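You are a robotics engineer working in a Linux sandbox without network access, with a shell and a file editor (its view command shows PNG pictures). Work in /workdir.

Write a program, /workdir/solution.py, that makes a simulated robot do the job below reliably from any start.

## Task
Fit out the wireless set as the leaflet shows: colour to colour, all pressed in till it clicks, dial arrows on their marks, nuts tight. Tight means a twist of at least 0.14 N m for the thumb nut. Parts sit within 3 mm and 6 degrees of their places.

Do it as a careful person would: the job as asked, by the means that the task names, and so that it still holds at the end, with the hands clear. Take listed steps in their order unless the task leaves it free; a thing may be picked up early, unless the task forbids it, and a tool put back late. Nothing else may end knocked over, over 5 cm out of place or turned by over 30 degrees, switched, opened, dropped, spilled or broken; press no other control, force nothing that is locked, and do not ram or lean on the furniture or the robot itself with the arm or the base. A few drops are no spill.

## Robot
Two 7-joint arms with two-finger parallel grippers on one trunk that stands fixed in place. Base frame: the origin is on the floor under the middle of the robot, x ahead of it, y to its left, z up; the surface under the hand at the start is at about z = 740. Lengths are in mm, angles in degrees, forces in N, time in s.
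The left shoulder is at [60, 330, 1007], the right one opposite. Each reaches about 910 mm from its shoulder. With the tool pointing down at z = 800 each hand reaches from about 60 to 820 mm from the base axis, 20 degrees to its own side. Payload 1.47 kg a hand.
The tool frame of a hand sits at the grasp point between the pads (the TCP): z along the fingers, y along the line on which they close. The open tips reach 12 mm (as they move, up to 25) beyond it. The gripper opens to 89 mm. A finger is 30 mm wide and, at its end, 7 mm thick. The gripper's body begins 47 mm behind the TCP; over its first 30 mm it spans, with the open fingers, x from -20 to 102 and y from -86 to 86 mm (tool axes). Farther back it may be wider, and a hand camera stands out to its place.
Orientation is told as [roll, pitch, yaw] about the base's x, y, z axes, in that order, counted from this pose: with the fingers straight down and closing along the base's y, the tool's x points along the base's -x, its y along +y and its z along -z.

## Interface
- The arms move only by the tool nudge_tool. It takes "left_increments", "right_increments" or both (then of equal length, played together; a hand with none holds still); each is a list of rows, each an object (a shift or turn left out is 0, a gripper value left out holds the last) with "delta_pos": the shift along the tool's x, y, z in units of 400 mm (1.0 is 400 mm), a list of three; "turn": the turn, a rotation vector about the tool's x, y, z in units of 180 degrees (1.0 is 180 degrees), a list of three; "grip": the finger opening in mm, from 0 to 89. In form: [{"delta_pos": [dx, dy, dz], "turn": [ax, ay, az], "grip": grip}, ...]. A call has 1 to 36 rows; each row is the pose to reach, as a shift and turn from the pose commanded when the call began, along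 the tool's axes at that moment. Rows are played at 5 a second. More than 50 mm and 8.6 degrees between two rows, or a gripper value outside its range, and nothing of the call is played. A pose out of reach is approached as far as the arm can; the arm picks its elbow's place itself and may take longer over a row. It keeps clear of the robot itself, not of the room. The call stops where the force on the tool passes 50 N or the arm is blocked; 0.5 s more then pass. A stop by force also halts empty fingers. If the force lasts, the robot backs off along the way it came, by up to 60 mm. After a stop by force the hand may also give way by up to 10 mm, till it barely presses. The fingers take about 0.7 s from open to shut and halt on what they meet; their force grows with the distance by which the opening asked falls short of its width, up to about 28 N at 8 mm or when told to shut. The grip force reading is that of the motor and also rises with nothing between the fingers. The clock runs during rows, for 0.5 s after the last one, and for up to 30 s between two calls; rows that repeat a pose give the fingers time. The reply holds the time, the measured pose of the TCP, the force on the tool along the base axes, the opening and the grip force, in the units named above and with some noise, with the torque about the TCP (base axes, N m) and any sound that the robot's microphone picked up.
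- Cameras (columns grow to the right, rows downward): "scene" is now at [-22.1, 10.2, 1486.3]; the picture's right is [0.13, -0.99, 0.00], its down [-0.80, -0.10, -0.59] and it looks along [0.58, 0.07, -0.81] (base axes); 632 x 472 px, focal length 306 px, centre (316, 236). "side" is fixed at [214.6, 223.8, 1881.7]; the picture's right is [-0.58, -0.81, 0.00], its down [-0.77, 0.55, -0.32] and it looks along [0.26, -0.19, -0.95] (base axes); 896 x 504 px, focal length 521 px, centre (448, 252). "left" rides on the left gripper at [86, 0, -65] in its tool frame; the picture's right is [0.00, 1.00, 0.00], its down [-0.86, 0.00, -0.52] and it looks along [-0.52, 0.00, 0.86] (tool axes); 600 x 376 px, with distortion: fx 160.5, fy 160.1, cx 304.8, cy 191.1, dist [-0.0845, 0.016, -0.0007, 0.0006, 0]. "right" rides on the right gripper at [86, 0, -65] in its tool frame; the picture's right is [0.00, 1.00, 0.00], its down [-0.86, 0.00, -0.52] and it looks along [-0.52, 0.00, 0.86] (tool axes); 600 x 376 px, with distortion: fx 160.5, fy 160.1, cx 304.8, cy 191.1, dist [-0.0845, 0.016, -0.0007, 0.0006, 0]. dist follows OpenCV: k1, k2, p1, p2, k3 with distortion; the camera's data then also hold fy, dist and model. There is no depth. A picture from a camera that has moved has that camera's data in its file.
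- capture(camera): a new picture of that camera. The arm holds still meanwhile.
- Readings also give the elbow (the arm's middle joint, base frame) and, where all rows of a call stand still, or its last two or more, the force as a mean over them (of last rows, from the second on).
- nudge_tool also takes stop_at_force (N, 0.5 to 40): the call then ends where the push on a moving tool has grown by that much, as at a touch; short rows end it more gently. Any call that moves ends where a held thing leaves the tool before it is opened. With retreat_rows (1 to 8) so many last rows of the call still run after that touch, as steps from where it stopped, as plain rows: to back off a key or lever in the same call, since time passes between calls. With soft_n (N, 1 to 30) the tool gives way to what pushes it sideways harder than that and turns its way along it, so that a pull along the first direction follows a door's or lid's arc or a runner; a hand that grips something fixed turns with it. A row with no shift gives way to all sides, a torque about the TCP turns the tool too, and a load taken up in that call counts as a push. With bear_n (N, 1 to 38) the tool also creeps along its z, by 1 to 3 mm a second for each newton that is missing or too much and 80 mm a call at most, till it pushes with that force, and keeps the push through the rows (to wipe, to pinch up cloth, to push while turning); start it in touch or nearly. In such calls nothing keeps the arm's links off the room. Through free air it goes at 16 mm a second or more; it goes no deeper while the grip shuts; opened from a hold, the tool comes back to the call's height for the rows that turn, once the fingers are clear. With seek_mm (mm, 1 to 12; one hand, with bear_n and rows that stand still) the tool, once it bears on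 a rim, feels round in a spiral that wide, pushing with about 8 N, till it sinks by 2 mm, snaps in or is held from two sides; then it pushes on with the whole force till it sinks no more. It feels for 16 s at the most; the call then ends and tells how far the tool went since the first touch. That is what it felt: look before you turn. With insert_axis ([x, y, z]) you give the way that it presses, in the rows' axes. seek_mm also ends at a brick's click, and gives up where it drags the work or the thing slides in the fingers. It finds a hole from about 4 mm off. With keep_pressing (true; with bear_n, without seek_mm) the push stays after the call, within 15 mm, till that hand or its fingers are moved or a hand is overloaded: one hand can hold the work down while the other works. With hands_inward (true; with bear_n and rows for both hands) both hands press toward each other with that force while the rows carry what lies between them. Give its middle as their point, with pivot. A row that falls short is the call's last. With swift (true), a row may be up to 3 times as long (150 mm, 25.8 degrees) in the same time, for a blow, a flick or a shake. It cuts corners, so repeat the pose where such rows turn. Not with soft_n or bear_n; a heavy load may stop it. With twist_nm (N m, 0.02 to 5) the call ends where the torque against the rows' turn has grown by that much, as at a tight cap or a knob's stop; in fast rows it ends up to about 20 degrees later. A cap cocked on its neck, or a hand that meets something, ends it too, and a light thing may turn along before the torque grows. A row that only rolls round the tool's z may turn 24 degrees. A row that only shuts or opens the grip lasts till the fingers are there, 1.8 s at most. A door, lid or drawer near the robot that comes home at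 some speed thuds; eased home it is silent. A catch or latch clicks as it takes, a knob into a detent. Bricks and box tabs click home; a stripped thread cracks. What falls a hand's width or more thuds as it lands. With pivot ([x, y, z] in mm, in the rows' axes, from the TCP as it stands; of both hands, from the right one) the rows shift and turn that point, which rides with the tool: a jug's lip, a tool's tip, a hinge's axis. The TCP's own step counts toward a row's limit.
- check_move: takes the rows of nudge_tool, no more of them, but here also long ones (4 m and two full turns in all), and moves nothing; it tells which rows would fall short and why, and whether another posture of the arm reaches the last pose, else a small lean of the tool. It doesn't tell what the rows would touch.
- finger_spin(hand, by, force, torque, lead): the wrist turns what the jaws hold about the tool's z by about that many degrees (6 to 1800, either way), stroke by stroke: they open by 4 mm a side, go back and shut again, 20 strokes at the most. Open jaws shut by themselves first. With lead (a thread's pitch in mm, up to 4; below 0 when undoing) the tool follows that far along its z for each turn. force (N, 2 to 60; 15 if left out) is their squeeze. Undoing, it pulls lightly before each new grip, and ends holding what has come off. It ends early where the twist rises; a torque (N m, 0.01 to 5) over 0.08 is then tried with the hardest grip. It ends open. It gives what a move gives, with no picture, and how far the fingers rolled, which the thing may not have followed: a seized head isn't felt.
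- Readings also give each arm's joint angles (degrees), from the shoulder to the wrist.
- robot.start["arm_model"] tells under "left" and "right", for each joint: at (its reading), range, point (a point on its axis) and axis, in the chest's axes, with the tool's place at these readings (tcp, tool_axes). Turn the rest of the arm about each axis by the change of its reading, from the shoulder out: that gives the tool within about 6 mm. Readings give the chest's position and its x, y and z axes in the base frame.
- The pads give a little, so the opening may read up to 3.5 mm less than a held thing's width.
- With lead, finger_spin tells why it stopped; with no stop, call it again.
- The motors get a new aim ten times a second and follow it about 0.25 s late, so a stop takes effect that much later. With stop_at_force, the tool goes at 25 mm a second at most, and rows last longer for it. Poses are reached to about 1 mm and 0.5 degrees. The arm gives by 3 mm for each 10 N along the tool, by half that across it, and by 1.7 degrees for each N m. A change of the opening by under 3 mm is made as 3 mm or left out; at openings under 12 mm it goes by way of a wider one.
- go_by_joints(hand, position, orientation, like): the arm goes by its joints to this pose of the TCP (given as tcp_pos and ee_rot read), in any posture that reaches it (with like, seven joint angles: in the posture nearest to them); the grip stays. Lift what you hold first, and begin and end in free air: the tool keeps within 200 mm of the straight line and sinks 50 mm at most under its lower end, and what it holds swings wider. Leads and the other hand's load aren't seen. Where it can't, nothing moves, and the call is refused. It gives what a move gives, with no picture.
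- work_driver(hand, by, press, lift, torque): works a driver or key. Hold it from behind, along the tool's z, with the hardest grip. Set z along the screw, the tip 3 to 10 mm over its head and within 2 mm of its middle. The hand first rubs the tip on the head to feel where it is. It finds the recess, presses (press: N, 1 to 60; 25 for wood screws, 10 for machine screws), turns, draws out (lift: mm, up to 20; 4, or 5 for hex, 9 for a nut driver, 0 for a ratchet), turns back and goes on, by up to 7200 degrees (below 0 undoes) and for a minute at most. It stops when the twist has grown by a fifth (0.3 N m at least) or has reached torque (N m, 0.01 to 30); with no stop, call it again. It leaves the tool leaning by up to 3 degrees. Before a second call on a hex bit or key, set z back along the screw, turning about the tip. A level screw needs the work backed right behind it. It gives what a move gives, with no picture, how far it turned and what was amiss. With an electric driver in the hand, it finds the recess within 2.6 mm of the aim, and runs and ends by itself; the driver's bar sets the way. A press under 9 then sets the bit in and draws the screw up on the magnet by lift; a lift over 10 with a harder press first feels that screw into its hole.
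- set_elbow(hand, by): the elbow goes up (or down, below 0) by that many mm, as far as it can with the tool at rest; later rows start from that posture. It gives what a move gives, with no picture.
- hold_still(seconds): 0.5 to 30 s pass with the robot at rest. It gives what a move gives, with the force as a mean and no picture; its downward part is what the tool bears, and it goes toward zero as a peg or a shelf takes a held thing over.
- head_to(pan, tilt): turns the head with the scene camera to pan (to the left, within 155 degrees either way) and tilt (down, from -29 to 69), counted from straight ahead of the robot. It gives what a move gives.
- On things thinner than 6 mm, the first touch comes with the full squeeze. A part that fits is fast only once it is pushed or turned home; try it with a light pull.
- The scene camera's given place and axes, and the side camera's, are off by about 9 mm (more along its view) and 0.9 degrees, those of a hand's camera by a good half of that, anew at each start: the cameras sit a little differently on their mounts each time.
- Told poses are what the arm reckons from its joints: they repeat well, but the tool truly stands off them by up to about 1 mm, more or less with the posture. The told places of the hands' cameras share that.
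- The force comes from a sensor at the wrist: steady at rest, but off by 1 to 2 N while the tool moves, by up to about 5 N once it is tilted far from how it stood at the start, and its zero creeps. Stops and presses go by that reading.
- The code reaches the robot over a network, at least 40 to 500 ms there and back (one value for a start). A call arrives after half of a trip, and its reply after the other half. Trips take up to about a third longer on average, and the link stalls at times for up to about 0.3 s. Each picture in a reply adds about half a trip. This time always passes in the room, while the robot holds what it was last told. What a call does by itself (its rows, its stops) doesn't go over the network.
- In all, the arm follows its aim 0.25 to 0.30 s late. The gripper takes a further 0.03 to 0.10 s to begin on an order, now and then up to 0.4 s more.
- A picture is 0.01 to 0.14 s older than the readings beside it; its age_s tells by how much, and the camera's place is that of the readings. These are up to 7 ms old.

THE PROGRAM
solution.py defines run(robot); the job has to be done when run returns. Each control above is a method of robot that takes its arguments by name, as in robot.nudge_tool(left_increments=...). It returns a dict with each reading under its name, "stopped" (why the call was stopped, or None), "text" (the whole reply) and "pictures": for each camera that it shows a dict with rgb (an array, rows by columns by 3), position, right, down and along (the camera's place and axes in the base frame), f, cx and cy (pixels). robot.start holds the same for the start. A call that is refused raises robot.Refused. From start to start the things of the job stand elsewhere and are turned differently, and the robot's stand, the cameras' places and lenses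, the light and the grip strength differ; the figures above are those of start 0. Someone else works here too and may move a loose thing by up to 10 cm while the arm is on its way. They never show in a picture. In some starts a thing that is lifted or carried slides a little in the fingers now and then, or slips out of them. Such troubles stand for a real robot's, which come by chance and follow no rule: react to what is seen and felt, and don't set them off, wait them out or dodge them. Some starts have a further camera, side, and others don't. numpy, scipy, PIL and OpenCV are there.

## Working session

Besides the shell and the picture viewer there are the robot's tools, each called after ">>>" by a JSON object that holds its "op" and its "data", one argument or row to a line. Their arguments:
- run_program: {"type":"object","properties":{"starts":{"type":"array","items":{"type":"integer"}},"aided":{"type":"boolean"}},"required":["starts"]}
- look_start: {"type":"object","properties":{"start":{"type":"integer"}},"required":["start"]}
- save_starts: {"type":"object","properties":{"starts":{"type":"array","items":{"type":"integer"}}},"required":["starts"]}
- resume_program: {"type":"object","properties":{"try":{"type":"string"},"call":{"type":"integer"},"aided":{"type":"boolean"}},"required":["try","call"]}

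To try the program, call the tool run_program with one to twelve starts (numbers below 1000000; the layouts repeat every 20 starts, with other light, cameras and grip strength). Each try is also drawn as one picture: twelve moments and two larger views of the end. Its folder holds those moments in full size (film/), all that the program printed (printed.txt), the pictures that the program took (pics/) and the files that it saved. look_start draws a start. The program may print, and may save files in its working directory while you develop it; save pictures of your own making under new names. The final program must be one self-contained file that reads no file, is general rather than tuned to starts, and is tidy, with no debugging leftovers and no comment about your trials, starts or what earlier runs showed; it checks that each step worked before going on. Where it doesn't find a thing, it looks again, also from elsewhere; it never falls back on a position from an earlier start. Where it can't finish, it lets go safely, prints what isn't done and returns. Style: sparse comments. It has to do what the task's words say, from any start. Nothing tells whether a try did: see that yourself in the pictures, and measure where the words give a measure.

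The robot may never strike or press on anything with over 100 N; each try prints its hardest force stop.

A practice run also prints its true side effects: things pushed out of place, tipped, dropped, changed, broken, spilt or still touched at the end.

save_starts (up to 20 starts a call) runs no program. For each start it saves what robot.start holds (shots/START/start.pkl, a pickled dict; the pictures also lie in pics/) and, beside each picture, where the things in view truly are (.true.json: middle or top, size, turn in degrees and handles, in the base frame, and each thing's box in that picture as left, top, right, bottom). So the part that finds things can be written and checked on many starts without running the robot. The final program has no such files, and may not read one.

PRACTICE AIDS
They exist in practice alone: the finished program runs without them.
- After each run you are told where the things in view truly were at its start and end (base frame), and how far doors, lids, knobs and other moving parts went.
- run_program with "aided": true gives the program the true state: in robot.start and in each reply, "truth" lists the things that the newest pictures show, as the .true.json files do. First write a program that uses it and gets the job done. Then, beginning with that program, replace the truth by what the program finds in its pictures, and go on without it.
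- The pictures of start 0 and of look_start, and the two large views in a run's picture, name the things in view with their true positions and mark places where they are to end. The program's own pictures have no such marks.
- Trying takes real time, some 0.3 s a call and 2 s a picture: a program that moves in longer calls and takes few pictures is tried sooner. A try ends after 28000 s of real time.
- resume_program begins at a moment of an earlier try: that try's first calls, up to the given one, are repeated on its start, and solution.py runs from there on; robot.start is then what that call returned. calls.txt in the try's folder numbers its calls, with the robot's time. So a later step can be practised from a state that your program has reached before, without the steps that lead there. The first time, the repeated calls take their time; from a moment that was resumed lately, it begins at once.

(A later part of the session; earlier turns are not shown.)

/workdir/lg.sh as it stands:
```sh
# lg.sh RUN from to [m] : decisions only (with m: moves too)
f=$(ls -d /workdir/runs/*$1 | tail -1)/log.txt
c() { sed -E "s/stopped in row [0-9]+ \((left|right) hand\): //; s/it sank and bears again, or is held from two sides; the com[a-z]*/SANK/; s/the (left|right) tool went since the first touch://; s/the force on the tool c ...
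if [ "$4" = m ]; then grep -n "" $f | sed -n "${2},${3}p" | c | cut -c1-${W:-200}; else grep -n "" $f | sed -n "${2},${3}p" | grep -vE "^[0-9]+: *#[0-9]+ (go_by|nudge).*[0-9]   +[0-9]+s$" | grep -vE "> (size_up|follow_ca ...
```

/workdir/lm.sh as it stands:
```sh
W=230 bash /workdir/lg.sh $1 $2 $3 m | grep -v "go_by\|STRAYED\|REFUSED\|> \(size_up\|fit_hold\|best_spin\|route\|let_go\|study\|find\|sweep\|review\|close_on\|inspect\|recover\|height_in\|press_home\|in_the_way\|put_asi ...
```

>>> {"op": "run_program", "data": {
  "starts": [500,502,503,504,507,509,510,511,514,515,517,519],
  "aided": true
}}

```text
start 500: the program ran to its end; ended at 5340 s after 3256 calls; force stops 0; side effects: wireless valve on the floor; picture: runs/014_start500/film.png
truly, at the start (base frame, mm): wireless case middle [508.0, 53.0, 792.0], turned 90.0 degrees; copper link middle [440.0, -250.0, 766.0], turned -90.0 degrees; thumb nut middle [365.0, 408.0, 747.0], turned 150.0 degrees; thumb nut middle [611.0, 492.0, 763.0], turned -133.0 degrees; resistor cartridge middle [504.0, -305.0, 766.0], turned -90.0 degrees; small knob middle [356.0, -215.0, 751.0], turned -126.0 degrees; small knob middle [366.0, -330.0, 751.0], turned 70.0 degrees; tuning dial middle [578.0, -248.0, 767.0], turned 24.0 degrees; tuning dial middle [511.0, -394.0, 751.0], turned 64.0 degrees; red plug middle [512.0, 601.0, 747.0], turned 6.0 degrees; yellow plug middle [439.0, 574.0, 747.0], turned 122.0 degrees; blue plug middle [552.0, 255.0, 747.0], turned -94.0 degrees; green coil middle [680.0, -250.0, 792.0], turned -90.0 degrees; red coil middle [680.0, -312.0, 788.0], turned -90.0 degrees; cream coil middle [714.0, 98.0, 749.0], turned 29.0 degrees; silver valve middle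 [594.0, 405.0, 775.0], turned -72.0 degrees
truly, at the end (base frame, mm): wireless case middle [532.0, 35.0, 792.0], turned 97.0 degrees; copper link middle [511.0, 159.0, 829.0], turned 96.0 degrees; thumb nut middle [507.0, 193.0, 839.0], turned -178.0 degrees; thumb nut middle [516.0, 124.0, 839.0], turned 143.0 degrees; resistor cartridge middle [525.0, 56.0, 828.0], turned -83.0 degrees; small knob middle [613.0, 0.0, 832.0], turned -115.0 degrees; small knob middle [586.0, 206.0, 832.0], turned -149.0 degrees; tuning dial middle [594.0, 144.0, 832.0], turned 97.0 degrees; tuning dial middle [604.0, 70.0, 832.0], turned 99.0 degrees; red plug middle [628.0, -119.0, 838.0], turned 29.0 degrees; yellow plug middle [624.0, -84.0, 839.0], turned 140.0 degrees; blue plug middle [619.0, -49.0, 838.0], turned -88.0 degrees; green coil middle [548.0, -119.0, 867.0], turned -83.0 degrees; red coil middle [540.0, -60.0, 863.0], turned -84.0 degrees; cream coil middle [532.0, 0.0, 860.0], turned 97.0 degrees; silver valve middle [472.0, -109.0, 864.0], turned 96.0 degrees
Not done: blue valve

start 502: the program ran to its end; ended at 4066 s after 2394 calls; force stops 0; side effects: none; picture: runs/014_start502/film.png
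truly, at the start (base frame, mm): wireless case middle [493.0, 178.0, 792.0], turned 84.0 degrees; copper link middle [440.0, -150.0, 766.0], turned -90.0 degrees; thumb nut middle [464.0, 513.0, 763.0], turned -76.0 degrees; thumb nut middle [562.0, 652.0, 747.0], turned 100.0 degrees; resistor cartridge middle [503.0, -205.0, 766.0], turned -90.0 degrees; small knob middle [675.0, 73.0, 751.0], turned -101.0 degrees; small knob middle [712.0, -22.0, 751.0], turned 132.0 degrees; tuning dial middle [654.0, -295.0, 751.0], turned -18.0 degrees; tuning dial middle [568.0, -252.0, 765.0], turned 179.0 degrees; red plug middle [695.0, 312.0, 747.0], turned 15.0 degrees; yellow plug middle [698.0, 640.0, 747.0], turned 123.0 degrees; blue plug middle [505.0, 642.0, 747.0], turned 163.0 degrees; green coil middle [680.0, -150.0, 792.0], turned -90.0 degrees; red coil middle [680.0, -212.0, 788.0], turned -90.0 degrees; cream coil middle [695.0, 162.0, 749.0], turned -53.0 degrees; silver valve middle [611.0, 656.0, 759.0], turned 147.0 degrees
truly, at the end (base frame, mm): wireless case middle [493.0, 178.0, 792.0], turned 84.0 degrees; copper link middle [502.0, 304.0, 829.0], turned -97.0 degrees; thumb nut middle [498.0, 268.0, 839.0], turned -162.0 degrees; thumb nut middle [505.0, 338.0, 839.0], turned 17.0 degrees; resistor cartridge middle [490.0, 201.0, 828.0], turned 84.0 degrees; small knob middle [562.0, 125.0, 832.0], turned -107.0 degrees; small knob middle [585.0, 332.0, 833.0], turned 126.0 degrees; tuning dial middle [570.0, 195.0, 832.0], turned 83.0 degrees; tuning dial middle [578.0, 269.0, 832.0], turned 85.0 degrees; red plug middle [549.0, 6.0, 838.0], turned 114.0 degrees; yellow plug middle [553.0, 41.0, 838.0], turned -146.0 degrees; blue plug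 middle [557.0, 76.0, 838.0], turned -16.0 degrees; green coil middle [471.0, 25.0, 867.0], turned -96.0 degrees; red coil middle [477.0, 84.0, 863.0], turned -96.0 degrees; cream coil middle [484.0, 144.0, 860.0], turned 82.0 degrees; silver valve middle [400.0, 53.0, 864.0], turned 87.0 degrees

start 503: the program ran to its end; ended at 5500 s after 3015 calls; force stops 0; side effects: none; picture: runs/014_start503/film.png
truly, at the start (base frame, mm): wireless case middle [643.0, 165.0, 792.0], turned -87.0 degrees; copper link middle [490.0, -150.0, 766.0], turned -90.0 degrees; thumb nut middle [676.0, 417.0, 763.0], turned -9.0 degrees; thumb nut middle [462.0, 227.0, 747.0], turned 51.0 degrees; resistor cartridge middle [553.0, -205.0, 766.0], turned -90.0 degrees; small knob middle [424.0, -12.0, 751.0], turned -48.0 degrees; small knob middle [516.0, -281.0, 751.0], turned 157.0 degrees; tuning dial middle [626.0, -164.0, 767.0], turned -62.0 degrees; tuning dial middle [680.0, -275.0, 759.0], turned -104.0 degrees; red plug middle [436.0, 517.0, 747.0], turned 162.0 degrees; yellow plug middle [419.0, 468.0, 747.0], turned -151.0 degrees; blue plug middle [434.0, 314.0, 747.0], turned -124.0 degrees; green coil middle [730.0, -150.0, 792.0], turned -90.0 degrees; red coil middle [730.0, -212.0, 788.0], turned -90.0 degrees; cream coil middle [577.0, -300.0, 749.0], turned -91.0 degrees; silver valve middle [496.0, 438.0, 775.0], turned 108.0 degrees
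truly, at the end (base frame, mm): wireless case middle [643.0, 165.0, 792.0], turned -87.0 degrees; copper link middle [654.0, 41.0, 829.0], turned -87.0 degrees; thumb nut middle [656.0, 5.0, 839.0], turned -117.0 degrees; thumb nut middle [652.0, 75.0, 839.0], turned 88.0 degrees; resistor cartridge middle [649.0, 144.0, 828.0], turned -87.0 degrees; small knob middle [566.0, 206.0, 832.0], turned -30.0 degrees; small knob middle [576.0, -1.0, 832.0], turned -50.0 degrees; tuning dial middle [573.0, 62.0, 832.0], turned -90.0 degrees; tuning dial middle [569.0, 136.0, 832.0], turned -88.0 degrees; red plug middle [561.0, 326.0, 839.0], turned 103.0 degrees; yellow plug middle [562.0, 291.0, 838.0], turned -95.0 degrees; blue plug middle [564.0, 256.0, 839.0], turned 118.0 degrees; green coil middle [641.0, 320.0, 867.0], turned -87.0 degrees; red coil middle [644.0, 260.0, 863.0], turned -87.0 degrees; cream coil middle [647.0, 200.0, 860.0], turned 91.0 degrees; silver valve middle [509.0, 544.0, 775.0], turned -30.0 degrees
iew, cover = arm.capture(), world.grown(-0.7).near(tool[:3, 3], 200)
                  ~~~~~~~~~~~^^
  File "solution.py", line 2581, in capture
    v = _capture(self); v.n = STATE['n']; VIEWS[v.n] = (self.hand, v.tool, self.width)
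  File "solution.py", line 1187, in capture
    reply = self.robot.capture(camera=self.hand)
  File "solution.py", line 2506, in f
    if STATE['t'] > 5500: raise RuntimeError('too long')
                          ^^^^^^^^^^^^^^^^^^^^^^^^^^^^^^
RuntimeError: too long

start 504: the program ran to its end; ended at 5502 s after 3418 calls; force stops 1, the hardest at 68 N; side effects: wireless valve is still touched; picture: runs/014_start504/film.png
truly, at the start (base frame, mm): wireless case middle [595.0, 130.0, 792.0], turned -90.0 degrees; copper link middle [443.0, -199.0, 766.0], turned -88.0 degrees; thumb nut middle [543.0, 612.0, 747.0], turned -96.0 degrees; thumb nut middle [486.0, 602.0, 747.0], turned 7.0 degrees; resistor cartridge middle [508.0, -252.0, 766.0], turned -88.0 degrees; small knob middle [457.0, -51.0, 751.0], turned -168.0 degrees; small knob middle [675.0, -120.0, 767.0], turned 149.0 degrees; tuning dial middle [568.0, -123.0, 767.0], turned -160.0 degrees; tuning dial middle [589.0, -242.0, 767.0], turned -38.0 degrees; red plug middle [434.0, 308.0, 747.0], turned 173.0 degrees; yellow plug middle [396.0, 339.0, 747.0], turned -118.0 degrees; blue plug middle [392.0, 298.0, 747.0], turned 80.0 degrees; green coil middle [683.0, -191.0, 792.0], turned -88.0 degrees; red coil middle [685.0, -253.0, 788.0], turned -88.0 degrees; cream coil middle [697.0, -361.0, 749.0], turned -9.0 degrees; silver valve middle [656.0, 606.0, 759.0], turned -95.0 degrees
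truly, at the end (base frame, mm): wireless case middle [597.0, 129.0, 792.0], turned -91.0 degrees; copper link middle [600.0, 3.0, 829.0], turned -91.0 degrees; thumb nut middle [601.0, 39.0, 839.0], turned -98.0 degrees; thumb nut middle [600.0, -31.0, 839.0], turned -69.0 degrees; resistor cartridge middle [602.0, 108.0, 828.0], turned 89.0 degrees; small knob middle [523.0, 175.0, 832.0], turned 89.0 degrees; small knob middle [520.0, -33.0, 832.0], turned 180.0 degrees; tuning dial middle [522.0, 105.0, 832.0], turned -92.0 degrees; tuning dial middle [521.0, 30.0, 832.0], turned -91.0 degrees; red plug middle [524.0, 295.0, 838.0], turned -122.0 degrees; yellow plug middle [524.0, 260.0, 838.0], turned -175.0 degrees; blue plug middle [524.0, 225.0, 838.0], turned -136.0 degrees; green coil middle [604.0, 284.0, 867.0], turned -92.0 degrees; red coil middle [603.0, 224.0, 863.0], turned -92.0 degrees; cream coil middle [603.0, 164.0, 860.0], turned -91.0 degrees; silver valve middle [443.0, 445.0, 802.0], turned -58.0 degrees
.py", line 1212, in nudge
    self.call("nudge_tool", **{f"{self.hand}_increments": self.rows(targets, grip, step)}, **options)
    ~~~~~~~~~^^^^^^^^^^^^^^^^^^^^^^^^^^^^^^^^^^^^^^^^^^^^^^^^^^^^^^^^^^^^^^^^^^^^^^^^^^^^^^^^^^^^^^^^
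  File "solution.py", line 1174, in call
    reply = getattr(self.robot, control)(**arguments)
  File "solution.py", line 2506, in f
    if STATE['t'] > 5500: raise RuntimeError('too long')
                          ^^^^^^^^^^^^^^^^^^^^^^^^^^^^^^
RuntimeError: too long

start 507: the program ran to its end; ended at 2396 s after 1080 calls; force stops 0; side effects: none; picture: runs/014_start507/film.png
truly, at the start (base frame, mm): wireless case middle [495.0, 230.0, 792.0], turned -90.0 degrees; copper link middle [326.0, -90.0, 766.0], turned -92.0 degrees; thumb nut middle [332.0, 268.0, 747.0], turned 100.0 degrees; thumb nut middle [267.0, 347.0, 747.0], turned 120.0 degrees; resistor cartridge middle [388.0, -147.0, 766.0], turned -92.0 degrees; small knob middle [310.0, 77.0, 751.0], turned 80.0 degrees; small knob middle [409.0, -228.0, 751.0], turned -24.0 degrees; tuning dial middle [412.0, -31.0, 767.0], turned 17.0 degrees; tuning dial middle [291.0, -200.0, 762.0], turned -133.0 degrees; red plug middle [326.0, 193.0, 747.0], turned -59.0 degrees; yellow plug middle [607.0, 434.0, 747.0], turned 81.0 degrees; blue plug middle [620.0, 679.0, 747.0], turned -159.0 degrees; green coil middle [566.0, -97.0, 792.0], turned -92.0 degrees; red coil middle [564.0, -159.0, 788.0], turned -92.0 degrees; cream coil middle [568.0, -35.0, 784.0], turned -92.0 degrees; silver valve middle [322.0, 672.0, 766.0], turned 124.0 degrees
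truly, at the end (base frame, mm): wireless case middle [495.0, 230.0, 792.0], turned -90.0 degrees; copper link middle [501.0, 106.0, 829.0], turned 90.0 degrees; thumb nut middle [500.0, 140.0, 839.0], turned 13.0 degrees; thumb nut middle [500.0, 70.0, 839.0], turned 13.0 degrees; resistor cartridge middle [500.0, 209.0, 828.0], turned -90.0 degrees; small knob middle [420.0, 275.0, 832.0], turned 117.0 degrees; small knob middle [420.0, 67.0, 832.0], turned 8.0 degrees; tuning dial middle [420.0, 130.0, 832.0], turned -91.0 degrees; tuning dial middle [420.0, 205.0, 832.0], turned -90.0 degrees; red plug middle [420.0, 395.0, 838.0], turned -63.0 degrees; yellow plug middle [420.0, 360.0, 838.0], turned -49.0 degrees; blue plug middle [420.0, 325.0, 838.0], turned -55.0 degrees; green coil middle [500.0, 385.0, 867.0], turned -90.0 degrees; red coil middle [500.0, 325.0, 863.0], turned 89.0 degrees; cream coil middle [500.0, 265.0, 860.0], turned -90.0 degrees; silver valve middle [573.0, 365.0, 864.0], turned -94.0 degrees

start 509: the program ran to its end; ended at 5502 s after 3274 calls; force stops 1, the hardest at 89 N; side effects: wireless valve is still touched; picture: runs/014_start509/film.png
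truly, at the start (base frame, mm): wireless case middle [578.0, 36.0, 792.0], turned -92.0 degrees; copper link middle [438.0, -295.0, 766.0], turned -91.0 degrees; thumb nut middle [424.0, 277.0, 763.0], turned 37.0 degrees; thumb nut middle [367.0, 372.0, 747.0], turned -120.0 degrees; resistor cartridge middle [501.0, -351.0, 766.0], turned -91.0 degrees; small knob middle [388.0, -212.0, 751.0], turned 12.0 degrees; small knob middle [379.0, -19.0, 751.0], turned -123.0 degrees; tuning dial middle [563.0, -235.0, 767.0], turned -90.0 degrees; tuning dial middle [684.0, -222.0, 767.0], turned 135.0 degrees; red plug middle [363.0, 286.0, 747.0], turned -134.0 degrees; yellow plug middle [579.0, 510.0, 747.0], turned 48.0 degrees; blue plug middle [520.0, 524.0, 747.0], turned -72.0 degrees; green coil middle [678.0, -298.0, 792.0], turned -91.0 degrees; red coil middle [678.0, -360.0, 788.0], turned -91.0 degrees; cream coil middle [694.0, -421.0, 749.0], turned -16.0 degrees; silver valve middle [486.0, 420.0, 775.0], turned -111.0 degrees
truly, at the end (base frame, mm): wireless case middle [578.0, 36.0, 792.0], turned -92.0 degrees; copper link middle [579.0, -90.0, 829.0], turned -92.0 degrees; thumb nut middle [580.0, -54.0, 839.0], turned -52.0 degrees; thumb nut middle [578.0, -124.0, 839.0], turned 146.0 degrees; resistor cartridge middle [582.0, 13.0, 828.0], turned 88.0 degrees; small knob middle [498.0, -125.0, 832.0], turned 2.0 degrees; small knob middle [504.0, 83.0, 832.0], turned -92.0 degrees; tuning dial middle [502.0, 13.0, 832.0], turned -91.0 degrees; tuning dial middle [500.0, -62.0, 832.0], turned -90.0 degrees; red plug middle [507.0, 203.0, 838.0], turned 115.0 degrees; yellow plug middle [506.0, 168.0, 838.0], turned -15.0 degrees; blue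 plug middle [505.0, 133.0, 838.0], turned 81.0 degrees; green coil middle [587.0, 191.0, 867.0], turned -93.0 degrees; red coil middle [585.0, 131.0, 863.0], turned -93.0 degrees; cream coil middle [584.0, 71.0, 860.0], turned -91.0 degrees; silver valve middle [665.0, 168.0, 871.0], turned -114.0 degrees
.py", line 1212, in nudge
    self.call("nudge_tool", **{f"{self.hand}_increments": self.rows(targets, grip, step)}, **options)
    ~~~~~~~~~^^^^^^^^^^^^^^^^^^^^^^^^^^^^^^^^^^^^^^^^^^^^^^^^^^^^^^^^^^^^^^^^^^^^^^^^^^^^^^^^^^^^^^^^
  File "solution.py", line 1174, in call
    reply = getattr(self.robot, control)(**arguments)
  File "solution.py", line 2506, in f
    if STATE['t'] > 5500: raise RuntimeError('too long')
                          ^^^^^^^^^^^^^^^^^^^^^^^^^^^^^^
RuntimeError: too long

start 510: the program ran to its end; ended at 5501 s after 2493 calls; force stops 0; side effects: wireless valve is still touched; picture: runs/014_start510/film.png
truly, at the start (base frame, mm): wireless case middle [595.0, 30.0, 792.0], turned -90.0 degrees; copper link middle [439.0, -283.0, 766.0], turned -99.0 degrees; thumb nut middle [412.0, 449.0, 763.0], turned -143.0 degrees; thumb nut middle [567.0, 446.0, 763.0], turned -56.0 degrees; resistor cartridge middle [493.0, -348.0, 766.0], turned -99.0 degrees; small knob middle [430.0, -110.0, 751.0], turned 47.0 degrees; small knob middle [429.0, -12.0, 751.0], turned -106.0 degrees; tuning dial middle [415.0, -389.0, 763.0], turned -116.0 degrees; tuning dial middle [599.0, -290.0, 767.0], turned 171.0 degrees; red plug middle [592.0, 243.0, 747.0], turned -24.0 degrees; yellow plug middle [407.0, 141.0, 747.0], turned -160.0 degrees; blue plug middle [378.0, 443.0, 747.0], turned 163.0 degrees; green coil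 middle [676.0, -322.0, 792.0], turned -99.0 degrees; red coil middle [666.0, -384.0, 788.0], turned -99.0 degrees; cream coil middle [647.0, -194.0, 772.0], turned -107.0 degrees; silver valve middle [628.0, 475.0, 766.0], turned 123.0 degrees
truly, at the end (base frame, mm): wireless case middle [595.0, 30.0, 792.0], turned -90.0 degrees; copper link middle [599.0, -95.0, 829.0], turned -90.0 degrees; thumb nut middle [600.0, -60.0, 839.0], turned 97.0 degrees; thumb nut middle [600.0, -130.0, 839.0], turned -80.0 degrees; resistor cartridge middle [600.0, 8.0, 828.0], turned 90.0 degrees; small knob middle [520.0, 75.0, 832.0], turned 47.0 degrees; small knob middle [520.0, -133.0, 832.0], turned -128.0 degrees; tuning dial middle [520.0, 5.0, 832.0], turned -92.0 degrees; tuning dial middle [520.0, -70.0, 832.0], turned -91.0 degrees; red plug middle [520.0, 195.0, 839.0], turned 99.0 degrees; yellow plug middle [520.0, 160.0, 838.0], turned -145.0 degrees; blue plug middle [520.0, 125.0, 838.0], turned 178.0 degrees; green coil middle [600.0, 185.0, 867.0], turned -90.0 degrees; red coil middle [600.0, 125.0, 863.0], turned -90.0 degrees; cream coil middle [600.0, 65.0, 860.0], turned 90.0 degrees; silver valve middle [442.0, 419.0, 802.0], turned -92.0 degrees
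.py", line 1212, in nudge
    self.call("nudge_tool", **{f"{self.hand}_increments": self.rows(targets, grip, step)}, **options)
    ~~~~~~~~~^^^^^^^^^^^^^^^^^^^^^^^^^^^^^^^^^^^^^^^^^^^^^^^^^^^^^^^^^^^^^^^^^^^^^^^^^^^^^^^^^^^^^^^^
  File "solution.py", line 1174, in call
    reply = getattr(self.robot, control)(**arguments)
  File "solution.py", line 2506, in f
    if STATE['t'] > 5500: raise RuntimeError('too long')
                          ^^^^^^^^^^^^^^^^^^^^^^^^^^^^^^
RuntimeError: too long

start 511: the program ran to its end; ended at 5502 s after 3051 calls; force stops 0; side effects: wireless valve is still touched; picture: runs/014_start511/film.png
truly, at the start (base frame, mm): wireless case middle [645.0, 180.0, 792.0], turned -90.0 degrees; copper link middle [481.0, -159.0, 766.0], turned -101.0 degrees; thumb nut middle [440.0, 442.0, 747.0], turned 47.0 degrees; thumb nut middle [528.0, 509.0, 763.0], turned 165.0 degrees; resistor cartridge middle [533.0, -225.0, 766.0], turned -101.0 degrees; small knob middle [680.0, -63.0, 752.0], turned 174.0 degrees; small knob middle [464.0, 20.0, 751.0], turned 81.0 degrees; tuning dial middle [472.0, -66.0, 767.0], turned -14.0 degrees; tuning dial middle [620.0, -206.0, 767.0], turned 12.0 degrees; red plug middle [589.0, 395.0, 747.0], turned 18.0 degrees; yellow plug middle [464.0, 190.0, 747.0], turned 117.0 degrees; blue plug middle [479.0, 643.0, 747.0], turned -75.0 degrees; green coil middle [717.0, -205.0, 792.0], turned -101.0 degrees; red coil middle [706.0, -265.0, 788.0], turned -101.0 degrees; cream coil middle [471.0, 101.0, 749.0], turned 62.0 degrees; silver valve middle [563.0, 678.0, 759.0], turned -6.0 degrees
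truly, at the end (base frame, mm): wireless case middle [645.0, 180.0, 792.0], turned -90.0 degrees; copper link middle [649.0, 54.0, 829.0], turned 90.0 degrees; thumb nut middle [649.0, 20.0, 839.0], turned -58.0 degrees; thumb nut middle [650.0, 90.0, 839.0], turned 82.0 degrees; resistor cartridge middle [650.0, 159.0, 828.0], turned -90.0 degrees; small knob middle [569.0, 17.0, 832.0], turned -160.0 degrees; small knob middle [570.0, 225.0, 832.0], turned 107.0 degrees; tuning dial middle [570.0, 80.0, 832.0], turned -90.0 degrees; tuning dial middle [570.0, 155.0, 832.0], turned -91.0 degrees; red plug middle [570.0, 345.0, 838.0], turned 168.0 degrees; yellow plug middle [570.0, 310.0, 838.0], turned 176.0 degrees; blue plug middle [570.0, 275.0, 838.0], turned 168.0 degrees; green coil middle [650.0, 335.0, 867.0], turned -91.0 degrees; red coil middle [650.0, 275.0, 863.0], turned -90.0 degrees; cream coil middle [650.0, 215.0, 860.0], turned -91.0 degrees; silver valve middle [722.0, 315.0, 864.0], turned -90.0 degrees
pick])
  File "solution.py", line 1833, in peek
    return [arm.capture()]
            ~~~~~~~~~~~^^
  File "solution.py", line 2581, in capture
    v = _capture(self); v.n = STATE['n']; VIEWS[v.n] = (self.hand, v.tool, self.width)
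  File "solution.py", line 1187, in capture
    reply = self.robot.capture(camera=self.hand)
  File "solution.py", line 2506, in f
    if STATE['t'] > 5500: raise RuntimeError('too long')
                          ^^^^^^^^^^^^^^^^^^^^^^^^^^^^^^
RuntimeError: too long

start 514: the program ran to its end; ended at 4342 s after 2621 calls; force stops 0; side effects: none; picture: runs/014_start514/film.png
truly, at the start (base frame, mm): wireless case middle [651.0, 173.0, 792.0], turned -90.0 degrees; copper link middle [500.0, -135.0, 766.0], turned -90.0 degrees; thumb nut middle [444.0, 584.0, 750.0], turned -146.0 degrees; thumb nut middle [518.0, 652.0, 747.0], turned -82.0 degrees; resistor cartridge middle [563.0, -190.0, 766.0], turned -90.0 degrees; small knob middle [616.0, -195.0, 767.0], turned 146.0 degrees; small knob middle [489.0, -289.0, 751.0], turned 149.0 degrees; tuning dial middle [451.0, 0.0, 751.0], turned 45.0 degrees; tuning dial middle [633.0, -86.0, 767.0], turned 144.0 degrees; red plug middle [594.0, 648.0, 747.0], turned -32.0 degrees; yellow plug middle [430.0, 511.0, 747.0], turned 153.0 degrees; blue plug middle [411.0, 600.0, 747.0], turned 91.0 degrees; green coil middle [740.0, -135.0, 792.0], turned -90.0 degrees; red coil middle [740.0, -197.0, 788.0], turned -90.0 degrees; cream coil middle [657.0, -305.0, 749.0], turned -117.0 degrees; silver valve middle [496.0, 508.0, 775.0], turned 31.0 degrees
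truly, at the end (base frame, mm): wireless case middle [650.0, 173.0, 792.0], turned -90.0 degrees; copper link middle [657.0, 48.0, 829.0], turned -90.0 degrees; thumb nut middle [656.0, 13.0, 839.0], turned -20.0 degrees; thumb nut middle [656.0, 83.0, 839.0], turned -160.0 degrees; resistor cartridge middle [656.0, 150.0, 828.0], turned -90.0 degrees; small knob middle [576.0, 9.0, 832.0], turned 156.0 degrees; small knob middle [575.0, 217.0, 832.0], turned -37.0 degrees; tuning dial middle [576.0, 72.0, 832.0], turned -90.0 degrees; tuning dial middle [576.0, 147.0, 832.0], turned -90.0 degrees; red plug middle [574.0, 337.0, 838.0], turned 90.0 degrees; yellow plug middle [575.0, 302.0, 838.0], turned 174.0 degrees; blue plug middle [575.0, 267.0, 839.0], turned 162.0 degrees; green coil middle [654.0, 328.0, 867.0], turned -90.0 degrees; red coil middle [655.0, 268.0, 863.0], turned -90.0 degrees; cream coil middle [655.0, 208.0, 860.0], turned 89.0 degrees; silver valve middle [727.0, 308.0, 864.0], turned -91.0 degrees

start 515: the program ran to its end; ended at 5501 s after 3447 calls; force stops 4, the hardest at 85 N; side effects: wireless valve is still touched; picture: runs/014_start515/film.png
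truly, at the start (base frame, mm): wireless case middle [595.0, 180.0, 792.0], turned -90.0 degrees; copper link middle [445.0, -135.0, 766.0], turned -92.0 degrees; thumb nut middle [543.0, 636.0, 747.0], turned 98.0 degrees; thumb nut middle [504.0, 586.0, 763.0], turned 43.0 degrees; resistor cartridge middle [507.0, -193.0, 766.0], turned -92.0 degrees; small knob middle [691.0, -75.0, 767.0], turned 44.0 degrees; small knob middle [546.0, -272.0, 751.0], turned 78.0 degrees; tuning dial middle [404.0, 76.0, 751.0], turned 173.0 degrees; tuning dial middle [664.0, -296.0, 751.0], turned 63.0 degrees; red plug middle [433.0, 189.0, 747.0], turned -55.0 degrees; yellow plug middle [372.0, 524.0, 747.0], turned -139.0 degrees; blue plug middle [581.0, 643.0, 747.0], turned -102.0 degrees; green coil middle [685.0, -144.0, 792.0], turned -92.0 degrees; red coil middle [683.0, -206.0, 788.0], turned -92.0 degrees; cream coil middle [533.0, -304.0, 749.0], turned 102.0 degrees; silver valve middle [713.0, 658.0, 759.0], turned 27.0 degrees
truly, at the end (base frame, mm): wireless case middle [610.0, 175.0, 792.0], turned -86.0 degrees; copper link middle [623.0, 50.0, 829.0], turned 94.0 degrees; thumb nut middle [621.0, 86.0, 839.0], turned -54.0 degrees; thumb nut middle [626.0, 16.0, 839.0], turned 70.0 degrees; resistor cartridge middle [616.0, 154.0, 828.0], turned -86.0 degrees; small knob middle [547.0, 7.0, 832.0], turned 36.0 degrees; small knob middle [532.0, 214.0, 832.0], turned -2.0 degrees; tuning dial middle [537.0, 145.0, 832.0], turned -85.0 degrees; tuning dial middle [542.0, 70.0, 832.0], turned -85.0 degrees; red plug middle [523.0, 334.0, 838.0], turned 96.0 degrees; yellow plug middle [526.0, 299.0, 838.0], turned -134.0 degrees; blue plug middle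 [528.0, 264.0, 838.0], turned -6.0 degrees; green coil middle [604.0, 330.0, 867.0], turned -86.0 degrees; red coil middle [608.0, 270.0, 863.0], turned -87.0 degrees; cream coil middle [612.0, 210.0, 860.0], turned -87.0 degrees; silver valve middle [651.0, 292.0, 837.0], turned 14.0 degrees
.py", line 1212, in nudge
    self.call("nudge_tool", **{f"{self.hand}_increments": self.rows(targets, grip, step)}, **options)
    ~~~~~~~~~^^^^^^^^^^^^^^^^^^^^^^^^^^^^^^^^^^^^^^^^^^^^^^^^^^^^^^^^^^^^^^^^^^^^^^^^^^^^^^^^^^^^^^^^
  File "solution.py", line 1174, in call
    reply = getattr(self.robot, control)(**arguments)
  File "solution.py", line 2506, in f
    if STATE['t'] > 5500: raise RuntimeError('too long')
                          ^^^^^^^^^^^^^^^^^^^^^^^^^^^^^^
RuntimeError: too long

start 517: the program ran to its end; ended at 5501 s after 3018 calls; force stops 0; side effects: wireless valve is still touched; picture: runs/014_start517/film.png
truly, at the start (base frame, mm): wireless case middle [647.0, 85.0, 792.0], turned -90.0 degrees; copper link middle [501.0, -231.0, 766.0], turned -94.0 degrees; thumb nut middle [412.0, 358.0, 747.0], turned -85.0 degrees; thumb nut middle [468.0, 82.0, 747.0], turned -118.0 degrees; resistor cartridge middle [560.0, -290.0, 766.0], turned -94.0 degrees; small knob middle [450.0, -253.0, 752.0], turned 103.0 degrees; small knob middle [713.0, -407.0, 751.0], turned -38.0 degrees; tuning dial middle [638.0, -183.0, 767.0], turned 99.0 degrees; tuning dial middle [468.0, -37.0, 751.0], turned 173.0 degrees; red plug middle [483.0, 529.0, 747.0], turned 136.0 degrees; yellow plug middle [402.0, 183.0, 747.0], turned -129.0 degrees; blue plug middle [480.0, 264.0, 747.0], turned 139.0 degrees; green coil middle [740.0,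 -247.0, 792.0], turned -94.0 degrees; red coil middle [736.0, -309.0, 788.0], turned -94.0 degrees; cream coil middle [628.0, -377.0, 749.0], turned 8.0 degrees; silver valve middle [691.0, 594.0, 759.0], turned 156.0 degrees
truly, at the end (base frame, mm): wireless case middle [647.0, 85.0, 792.0], turned -90.0 degrees; copper link middle [652.0, -40.0, 829.0], turned 89.0 degrees; thumb nut middle [652.0, -75.0, 839.0], turned -122.0 degrees; thumb nut middle [652.0, -5.0, 839.0], turned -73.0 degrees; resistor cartridge middle [652.0, 64.0, 828.0], turned -90.0 degrees; small knob middle [-25.0, -230.0, 58.0], turned 86.0 degrees; small knob middle [571.0, 130.0, 832.0], turned 7.0 degrees; tuning dial middle [572.0, -15.0, 832.0], turned -90.0 degrees; tuning dial middle [572.0, 60.0, 832.0], turned -89.0 degrees; red plug middle [571.0, 250.0, 838.0], turned -97.0 degrees; yellow plug middle [571.0, 215.0, 839.0], turned -87.0 degrees; blue plug middle [571.0, 180.0, 838.0], turned -140.0 degrees; green coil middle [651.0, 240.0, 867.0], turned -90.0 degrees; red coil middle [651.0, 180.0, 863.0], turned -91.0 degrees; cream coil middle [651.0, 120.0, 860.0], turned -90.0 degrees; silver valve middle [888.0, 109.0, 759.0], turned 72.0 degrees
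.py", line 1212, in nudge
    self.call("nudge_tool", **{f"{self.hand}_increments": self.rows(targets, grip, step)}, **options)
    ~~~~~~~~~^^^^^^^^^^^^^^^^^^^^^^^^^^^^^^^^^^^^^^^^^^^^^^^^^^^^^^^^^^^^^^^^^^^^^^^^^^^^^^^^^^^^^^^^
  File "solution.py", line 1174, in call
    reply = getattr(self.robot, control)(**arguments)
  File "solution.py", line 2506, in f
    if STATE['t'] > 5500: raise RuntimeError('too long')
                          ^^^^^^^^^^^^^^^^^^^^^^^^^^^^^^
RuntimeError: too long

start 519: the program ran to its end; ended at 4431 s after 2493 calls; force stops 0; side effects: none; picture: runs/014_start519/film.png
truly, at the start (base frame, mm): wireless case middle [642.0, 145.0, 792.0], turned -89.0 degrees; copper link middle [466.0, -187.0, 766.0], turned -92.0 degrees; thumb nut middle [413.0, 228.0, 747.0], turned 53.0 degrees; thumb nut middle [435.0, 94.0, 747.0], turned -73.0 degrees; resistor cartridge middle [528.0, -244.0, 766.0], turned -92.0 degrees; small knob middle [765.0, -95.0, 751.0], turned -4.0 degrees; small knob middle [480.0, 79.0, 751.0], turned 127.0 degrees; tuning dial middle [738.0, -349.0, 751.0], turned -157.0 degrees; tuning dial middle [614.0, -310.0, 760.0], turned 153.0 degrees; red plug middle [505.0, 566.0, 747.0], turned 92.0 degrees; yellow plug middle [410.0, 432.0, 747.0], turned 142.0 degrees; blue plug middle [423.0, 522.0, 747.0], turned -153.0 degrees; green coil middle [706.0, -194.0, 792.0], turned -92.0 degrees; red coil middle [705.0, -256.0, 788.0], turned -92.0 degrees; cream coil middle [622.0, -74.0, 776.0], turned 89.0 degrees; silver valve middle [496.0, 433.0, 775.0], turned 178.0 degrees
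truly, at the end (base frame, mm): wireless case middle [642.0, 145.0, 792.0], turned -89.0 degrees; copper link middle [650.0, 20.0, 829.0], turned 91.0 degrees; thumb nut middle [649.0, 55.0, 839.0], turned 27.0 degrees; thumb nut middle [650.0, -15.0, 839.0], turned -152.0 degrees; resistor cartridge middle [647.0, 124.0, 828.0], turned 91.0 degrees; small knob middle [570.0, -20.0, 832.0], turned -14.0 degrees; small knob middle [566.0, 188.0, 832.0], turned 152.0 degrees; tuning dial middle [569.0, 43.0, 831.0], turned -88.0 degrees; tuning dial middle [567.0, 118.0, 832.0], turned -90.0 degrees; red plug middle [563.0, 308.0, 838.0], turned 48.0 degrees; yellow plug middle [564.0, 273.0, 838.0], turned -172.0 degrees; blue plug middle [565.0, 238.0, 838.0], turned -133.0 degrees; green coil middle [643.0, 300.0, 867.0], turned -90.0 degrees; red coil middle [645.0, 240.0, 863.0], turned -88.0 degrees; cream coil middle [646.0, 180.0, 860.0], turned -90.0 degrees; silver valve middle [716.0, 281.0, 864.0], turned -86.0 degrees
```

```bash
cd /workdir; for r in runs/014_start5*; do echo "== $r $(tail -1 $r/log.txt | cut -c1-80)"; grep -h "~ " $r/log.txt | sed 's/^ *//; s/~ //' | cut -c1-50 | sort | uniq -c | sort -rn | tr -s ' ' | tr '\n' ';'; echo; done
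```

```text
== runs/014_start500 END 01:00:39 cpu 278 rss 599 t 5339.5
 9 the arms would come too close; 6 there is no room for the hand; 5 the blue valve is not fast; 4 the left arm did not get there; 3 the silver valve was not caught; 1 the way is too winding; 1 the silver valve is not fast; 1 the silver valve has moved; 1 the right arm was stopped: stopped (right hand): t; 1 the red coil slipped out; 1 the orange valve is not fast; 1 the orange valve did not go in; 1 the blue valve did not go in; 1 the blue plug was not where it had been seen;
== runs/014_start502 END 00:31:31 cpu 187 rss 601 t 4065.7
 6 the arms would come too close; 5 the blue valve did not go in; 2 the silver valve did not go in; 2 the blue valve is not fast; 1 there is no room for the hand; 1 the right arm was stopped: stopped (right hand): t; 1 the red coil slipped out; 1 the dial was not where it had been seen; 1 out of reach;
== runs/014_start503   END 01:15:19 cpu 233 rss 599 t 5500.2
 5 the silver valve is not fast; 4 there is no room for the hand; 4 the way is too winding; 4 the left arm did not get there; 2 the silver valve was not caught; 2 the silver valve slipped out; 2 the silver valve did not go in; 2 the orange valve did not go in; 2 the blue valve did not go in; 1 the silver valve was not where it had been seen; 1 the orange valve is not fast; 1 the left hand was stopped: stopped in row 3 (left ; 1 the arms would come too close; 1 out of reach; 1 no clear way;
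== runs/014_start504    END 01:16:34 cpu 272 rss 601 t 5501.8
 7 there is no room for the hand; 5 the knob was not where it had been seen; 4 the blue valve did not go in; 3 the way is too winding; 3 the orange valve is not fast; 3 the orange valve did not go in; 3 the left arm did not get there; 2 the silver valve is not fast; 2 the knob was not caught; 2 out of reach; 1 the silver valve was not where it had been seen; 1 the link has moved; 1 the left arm was stopped: stopped (left hand): the; 1 the cream coil was not where it had been seen;
== runs/014_start507 END 23:20:50 cpu 124 rss 599 t 2396.2
 6 no clear way; 1 there is no room for the hand; 1 the orange valve is not fast; 1 the arms would come too close; 1 out of reach;
== runs/014_start509    END 01:21:01 cpu 266 rss 600 t 5501.6
 5 the silver valve is not fast; 4 the way is too winding; 4 the silver valve was not where it had been seen; 4 the left arm did not get there; 4 the arms would come too close; 3 out of reach; 2 there is no room for the hand; 2 the silver valve did not go in; 2 the orange valve did not go in; 2 the blue valve did not go in; 1 the yellow plug was not where it had been seen; 1 the yellow plug was not caught; 1 the yellow plug is not fast; 1 the silver valve was not caught; 1 the left arm was stopped: stopped (left hand): the;
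== runs/014_start510    END 01:06:28 cpu 219 rss 602 t 5501.1
 3 the silver valve did not go in; 2 there is no room for the hand; 2 the silver valve was not caught; 2 the left arm did not get there; 2 the blue valve did not go in; 1 the silver valve is not fast; 1 the left hand was stopped: stopped in row 2 (left ; 1 the cream coil slipped out; 1 the blue plug was not caught; 1 the arms would come too close;
== runs/014_start511    END 01:32:29 cpu 196 rss 600 t 5501.9
 4 the silver valve did not go in; 4 the orange valve did not go in; 4 out of reach; 3 there is no room for the hand; 2 the silver valve is not fast; 2 the blue valve did not go in; 1 the orange valve is not fast; 1 the left arm did not get there; 1 the cream coil was not caught; 1 the blue valve is not fast; 1 the arms would come too close;
== runs/014_start514 END 00:51:55 cpu 178 rss 598 t 4342.4
 6 the blue valve did not go in; 5 out of reach; 4 the blue valve is not fast; 1 there is no room for the hand; 1 the way is too winding; 1 the silver valve did not go in; 1 the left arm was stopped: stopped (left hand): the; 1 the dial slipped out;
== runs/014_start515  END 01:25:51 cpu 270 rss 600 t 5501.0
 5 the left arm was stopped: stopped (left hand): the; 4 the silver valve is not fast; 4 the silver valve did not go in; 3 there is no room for the hand; 3 the silver valve was not where it had been seen; 3 the silver valve was not caught; 3 the left arm did not get there; 3 the knob was not where it had been seen; 2 the knob was not caught; 1 the way is too winding; 1 the orange valve did not go in; 1 the nut slipped out; 1 the left hand was stopped: stopped in row 3 (left ; 1 the blue valve slipped out; 1 the blue valve is not fast; 1 the blue valve did not go in;
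== runs/014_start517    END 01:32:16 cpu 241 rss 600 t 5500.8
 5 the knob was not where it had been seen; 4 the arms would come too close; 3 the knob can't be taken; 2 there is no room for the hand; 2 the silver valve was not where it had been seen; 2 the silver valve is not fast; 2 the silver valve did not go in; 2 the orange valve did not go in; 2 the knob was not caught; 1 the way is too winding; 1 the silver valve has moved; 1 the red plug was not where it had been seen; 1 the red plug is not fast; 1 the orange valve is not fast; 1 the left hand was stopped: stopped in row 3 (left ; 1 the left arm did not get there; 1 the knob slipped out; 1 the cream coil was not caught; 1 the blue valve is not fast; 1 the blue valve did not go in; 1 out of reach;
== runs/014_start519 END 00:56:17 cpu 184 rss 598 t 4430.5
 2 the orange valve is not fast; 2 the cream coil was not where it had been seen; 2 the cream coil was not caught; 2 the blue valve did not go in; 1 the silver valve is not fast; 1 the silver valve has moved; 1 the silver valve did not go in; 1 the orange valve did not go in; 1 the link is not fast; 1 the cream coil slipped out; 1 the blue plug was not where it had been seen; 1 out of reach;
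```

```bash
cd /workdir && cat dev/sm.py; cat dev/vins.py | head -40; cat dev/trace.py
```

```text
# per-run summary of troubles: python dev/sm.py 010 [start]
import sys,glob,re,collections
for d in sorted(glob.glob(f'/workdir/runs/{sys.argv[1]}_*{sys.argv[2] if len(sys.argv)>2 else ""}')):
    L=open(d+'/log.txt').read().split('\n'); out=[]; cur=None; C=collections.Counter()
    for i,l in enumerate(L,1):
        s=l.strip()
        if l.startswith('> advance'):
            name=l.split('seat ')[-1]; name=name.replace(' valve','V').replace(' plug','P').replace(' coil','C')
            if not out or out[-1][0]!=name or done: out.append([name,[]])
            done=False; rest=False
        m=re.match(r'! (advance|set_arrow) TROUBLE (.*)',l)
        if m:
            t=m.group(2)
            for a,b in (('not where','lost'),('not caught','miss'),('has moved','moved'),("can't be taken",'cant'),('did not go in','notin'),('not fast','loose'),('slipped','slip'),('left the tool','slip'),('no room','noroom'),('no clear','noway'),('out of reach','reach'),('stopped','STOP'),('get there','stray'),("can't meet",'nomeet')):
                if a in t: t=b; break
            out[-1][1].append(f'{t}@{i}')
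        if s.startswith('> lay_down') and l.startswith(' >') and not any(x.startswith('> recover') for x in L[max(0,i-3):i]): out[-1][1].append('rest'); rest=True
        if s.startswith('> press_home'): out[-1][1].append('press')
        if s.startswith('> hand_over'): out[-1][1].append('h')
        if "'seek_mm': 4" in s or "'seek_mm': 5" in s: out[-1][1].append(f'again@{i}')
        if l.startswith('> review'): (out[-1][1] if out else []).append('rv')
        if l.startswith('< advance') and not rest: done=True
        for k in ('REFUSED','STRAYED','~ no clear way','~ out of reach'):
            if s.startswith(k): C[k]+=1
    print(d[-3:],'; '.join(f"{n}:{','.join(t)}" for n,t in out if [x for x in t if x!='h']),dict(C),L[-2][:60])
# valve insertions: python dev/vins.py 012
import sys,glob,re
num=r'[-\d.]+'
def vec(s): return [float(x) for x in re.findall(r'-?\d+\.?\d*',s)]
for d in sorted(glob.glob(f'/workdir/runs/{sys.argv[1]}_*')):
    L=open(d+'/log.txt').read().split('\n'); out=None; offs=None
    for i,l in enumerate(L):
        s=l.strip()
        if s.startswith('> close_on') and 'valve' in s: pz=vec(s.split('[')[1])[2]; up=vec(s.split('z[')[1].split(']')[0])[2]
        if s.startswith('< close_on'):
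            try: t=L[i-1].split('['); offs=vec(t[1])[2]-pz; tilt=vec(t[2])[:2]
            except Exception: pass
        if s.startswith('> insert') and 'valve' in s: out=f"{d[-3:]}@{i+1} {s.split('<')[1][:3]} t{max(map(abs,tilt)):.0f}:"
        if out and s.startswith('#') and ('bear_n' in s or "force': 35" in s):
            z=vec(s.split('[')[1])[2]-offs-867; c='*' if 'snap' in s else ''
            if 'bear_n' in s:
                m=re.search(r'touch: \[([^\]]*)\]',s); v=vec(m.group(1)) if m else [0,0,0]
                out+=f" {z:.1f}{'S' if 'sank' in s else 'n'}{-v[2]:.0f}/{(v[0]**2+v[1]**2)**.5:.0f}{c}"
            else: out+=f" P{z:.0f}{c}"
        if out and s.startswith(('< insert','! insert')): print(out, s.split()[2] if s[0]=='<' else 'X'); out=None


TRACE_LOOK = 'survey sweep find inspect size_up seek_near find_key review'
TRACE_HAND = 'close_on study_hold show_hold let_go hand_over lay_down recover'
TRACE_FIT = 'advance insert key_in feel_in press_home tighten height_in set_arrow'
```

```bash
cd /workdir && grep -n "> advance.*valve\|! advance" runs/014_start502/log.txt | cut -c1-150 | head -40; n=$(grep -n "> insert.*valve" runs/014_start502/log.txt | head -1 | cut -d: -f1); echo $n; C=190 bash lm.sh 014_start502 $n $((n+75)) "s/xx//"
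```

```text
938:! advance TROUBLE the red coil slipped out
1121:> advance <silver valve [644.4 548.6 775.1] z[-56 -81  13] x-114 s=0.57 | T-off [-33.4 107.4 -16.1] yaw=147.0 tilt=83> seat silver valve
1144:! advance TROUBLE out of reach
1147:> advance <silver valve [644.  549.6 775.5] z[-58 -81  11] x-112 s=0.56 | T-off [-33.  106.4 -16.5] yaw=147.0 tilt=83> seat silver valve
1194:> advance <silver valve [612.3 655.2 759.1] z[-27 -95  13] x-92 s=0.47 | T-off [-1.3  0.8 -0.1] yaw=147.0 tilt=83> seat silver valve
1237:> advance <silver valve [445.7 465.  804. ] z[  0   0 100] x-103 s=0.55 | T-off [ 1.3  2.  -2. ] yaw=98.0 tilt=0> seat silver valve
1308:> advance <blue valve [422.6 636.6 767.2] z[ -6 -95  31] x-96 s=0.72 > seat blue valve
1355:> advance <blue valve [445.7 465.  804. ] z[  0   0 100] x-90 s=0.63 > seat blue valve
1521:! advance TROUBLE the blue valve did not go in
1556:> advance <blue valve [521.1 -88.3 804. ] z[  0   0 100] x-45 s=0.65 > seat blue valve
1701:! advance TROUBLE the blue valve did not go in
1748:> advance <blue valve [ 595.7 -180.   804. ] z[  0   0 100] x-105 s=0.52 > seat blue valve
1825:! advance TROUBLE the blue valve is not fast
1911:> advance <blue valve [408.9 137.7 866. ] z[  0   0 100] x-119 s=0.43 > seat blue valve
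2047:! advance TROUBLE the blue valve did not go in
2096:> advance <blue valve [ 595.7 -180.   804. ] z[  0   0 100] x-0 s=0.49 > seat blue valve
2170:! advance TROUBLE the blue valve is not fast
2173:> advance <blue valve [409.9 142.  874.1] z[  1   0 100] x-20 s=0.34 > seat blue valve
2308:! advance TROUBLE the blue valve did not go in
2399:> advance <blue valve [ 602.  -190.1  804. ] z[  0   0 100] x-0 s=0.57 > seat blue valve
2539:! advance TROUBLE the blue valve did not go in
2588:> advance <blue valve [ 595.7 -180.   804. ] z[  0   0 100] x-75 s=0.49 > seat blue valve
2651:> advance <silver valve [506.2 526.6 804. ] z[  0   0 100] x-74 s=0.60 | T-off [-106.2 -473.6   60. ] yaw=87.0 tilt=0> seat silver valve
2790:! advance TROUBLE the silver valve did not go in
2825:> advance <silver valve [505.7 525.  804. ] z[  0   0 100] x15 s=0.62 | T-off [-105.7 -472.    60. ] yaw=87.0 tilt=0> seat silver valve
2960:! advance TROUBLE the silver valve did not go in
3036:> advance <silver valve [506.  524.3 804. ] z[  0   0 100] x-15 s=0.53 | T-off [-106.  -471.3   60. ] yaw=87.0 tilt=0> seat silver valve
3100:> advance <orange valve [684.8 467.2 804. ] z[  0   0 100] x-120 s=0.46 > seat orange valve
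1270
1270: > insert left <silver valve [445.6 467.7 859.2] z[0 0 100] x5 s=0.59 | T-off [0.4 -0.7 -1.2] yaw=98.0 tilt=1> seat silver valve arr(1, 4, 4)
1274:  #895 l t=1742 [397.8 54.2 927.3] [0 15 147] g 43.2 
1277:   < fit_hold [[400.2 52.6 896.3] z[0 0 100] x-7 0.35 0.35]
1279:  #897 l t=1743 [397.7 54.2 927.4] [0 15 147] g 43.2 
1280:  > key_in left <silver valve [400.1 52.6 896.4] z[0 0 100] x-7 s=0.59 | T-off [-0.1 -0.6 -1.4] yaw=86.0 tilt=1> seat silver valve [400.5 52.8 867 ] z[0 0 100] x-6
1281:   #898 l t=1744 [397.9 54.2 920.7] [0 15 147] g 43.2 
1282:   #899 l t=1747 [398.3 55 910.1] [0 15 147] g 43.2 {saf: 5}  FORCE asked;  
1283:   #900 l t=1748 [399.4 53.6 921.6] [0 15 148] g 43.2 
1284:   #901 l t=1751 [399.6 54.3 910.2] [0 15 148] g 43.2 {saf: 5}  FORCE asked;  
1285:   #902 l t=1752 [399.5 55.5 920.8] [0 15 148] g 43.2 
1286:   #903 l t=1755 [399.8 54.6 908.7] [0 15 148] F [0.9 -1.9 1.7] g 43.2 {saf: 5}  FORCE asked;  
1287:   #904 l t=1757 [398.9 57.3 914.3] [-0 15 154] g 43.2 
1288:   #905 l t=1758 [398.2 55.8 911.5] [0 16 154] F [0.9 -3.3 -1 ] g 43.2 {saf: 5}  FORCE asked; t 
1289:   #906 l t=1760 [400.3 57 915 ] [0 14 141] F [0.6 -0.5 0 ] g 43.2 
1290:   #907 l t=1762 [400.4 57.3 914.1] [0 14 141] g 43.2 {saf: 5}  FORCE asked; t 
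1291:   #908 l t=1763 [399.1 56.8 914.1] [-0 15 147] F [0.8 -0.5 0 ] g 43.2 
1292:   #909 l t=1765 [399.4 55 909 ] [-0 15 147] F [0.9 -3 1.4] g 43.2 {saf: 5}  FORCE asked; t 
1293:  < key_in True left <silver valve [402 53.4 878 ] z[-1 0 100] x-7 s=0.59 | T-off [-0 -0.4 -1 ] yaw=87.0 tilt=1>
1294:  > push 42
1295:   #910 l t=1766 [399.3 55 907.7] [-0 15 147] F [-0.4 -3.1 6.5] g 43.2 
1296:   #911 l t=1768 [399.3 55.2 902.5] [-0 16 147] F [-0.5 -2.7 7.7] g 43.2 
1297:   #912 l t=1769 [399.6 54.2 901.2] [-0 15 147] F [1 -0.4 13.1] g 43.2 
1298:   #913 l t=1771 [397.9 55.7 896.9] [0 15 147] F [0.1 -3.2 14.6] g 43.2 [heard: snap, stops so far: 1]
1299:   #914 l t=1772 [398.2 55.6 896.9] [0 15 147] F [-1.6 -3.9 1.7] g 43.2 
1300:  < push 12.10
1301: < insert True left <silver valve [400.5 53.9 865.9] z[1 0 100] x-7 s=0.59 | T-off [-0.5 -0.9 -0.9] yaw=87.0 tilt=1>
1303:  #915 l t=1773 [398.2 55.7 896.9] [0 15 147] g 56.8 
1304:  #916 l t=1775 [397.1 57.6 906.9] [-0 15 147] g 56.8 
1305:  #917 l t=1776 [387.6 63.9 944.9] [0 14 147] g 56.8 
1307:< advance  <silver valve [400.1 52.4 867 ] z[0 0 100] x-6 s=0.59 | T-off [-0.1 0.6 -2 ] yaw=87.0 tilt=1>
1308:> advance <blue valve [422.6 636.6 767.2] z[-6 -95 31] x-96 s=0.72 > seat blue valve
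1310:  #918 l t=1777 [387.7 63.9 945.1] [0 14 147] g 88.8 
1318:  < size_up True <blue valve [422.5 637.3 768 ] z[-8 -95 29] x-96 s=0.63 >
1319: < inspect [v921 v924 v927] <blue valve [422.5 637.3 768 ] z[-8 -95 29] x-96 s=0.63 >
1323: < route move 4.1 [grip left w44 [-5.5 -0 29.5] z[50 0 -87] x-180] -> [445.7 465 804 ] z[0 0 100] x-165 REST
1328:  #932 l t=1800 [419.9 601.3 802.3] [0 43 -95] F [0.8 -1 1.5] g 56.0 
1329:  #933 l t=1802 [420.9 610.5 782.2] [0 43 -95] F [0.9 -0.8 1.7] g 56.0 {saf: 7}  
1330:  #934 l t=1803 [420.8 610.5 782.2] [0 43 -95] F [0.8 -0.9 1.6] g 43.2 
1332: #935 l t=1804 [420.6 610.6 793.9] [0 43 -95] F [0.8 -0.8 1.2] g 43.2 
1333: #936 l t=1806 [420.7 610.7 837.4] [0 43 -95] F [0.9 -0.8 1.4] g 43.2 
1334: > lay_down left <blue valve [423 637.2 823.5] z[-8 -95 29] x-96 s=0.63 > arr(24, 4, 4)
1340:  #942 l t=1814 [445.6 470.8 851.4] [0 -30 -90] g 43.2 
1343:   < fit_hold [[445.6 461.8 820.9] z[0 -2 100] x-90 0.60 0.46]
1345:  #944 l t=1815 [445.8 471 851.6] [0 -30 -90] g 43.2 
```

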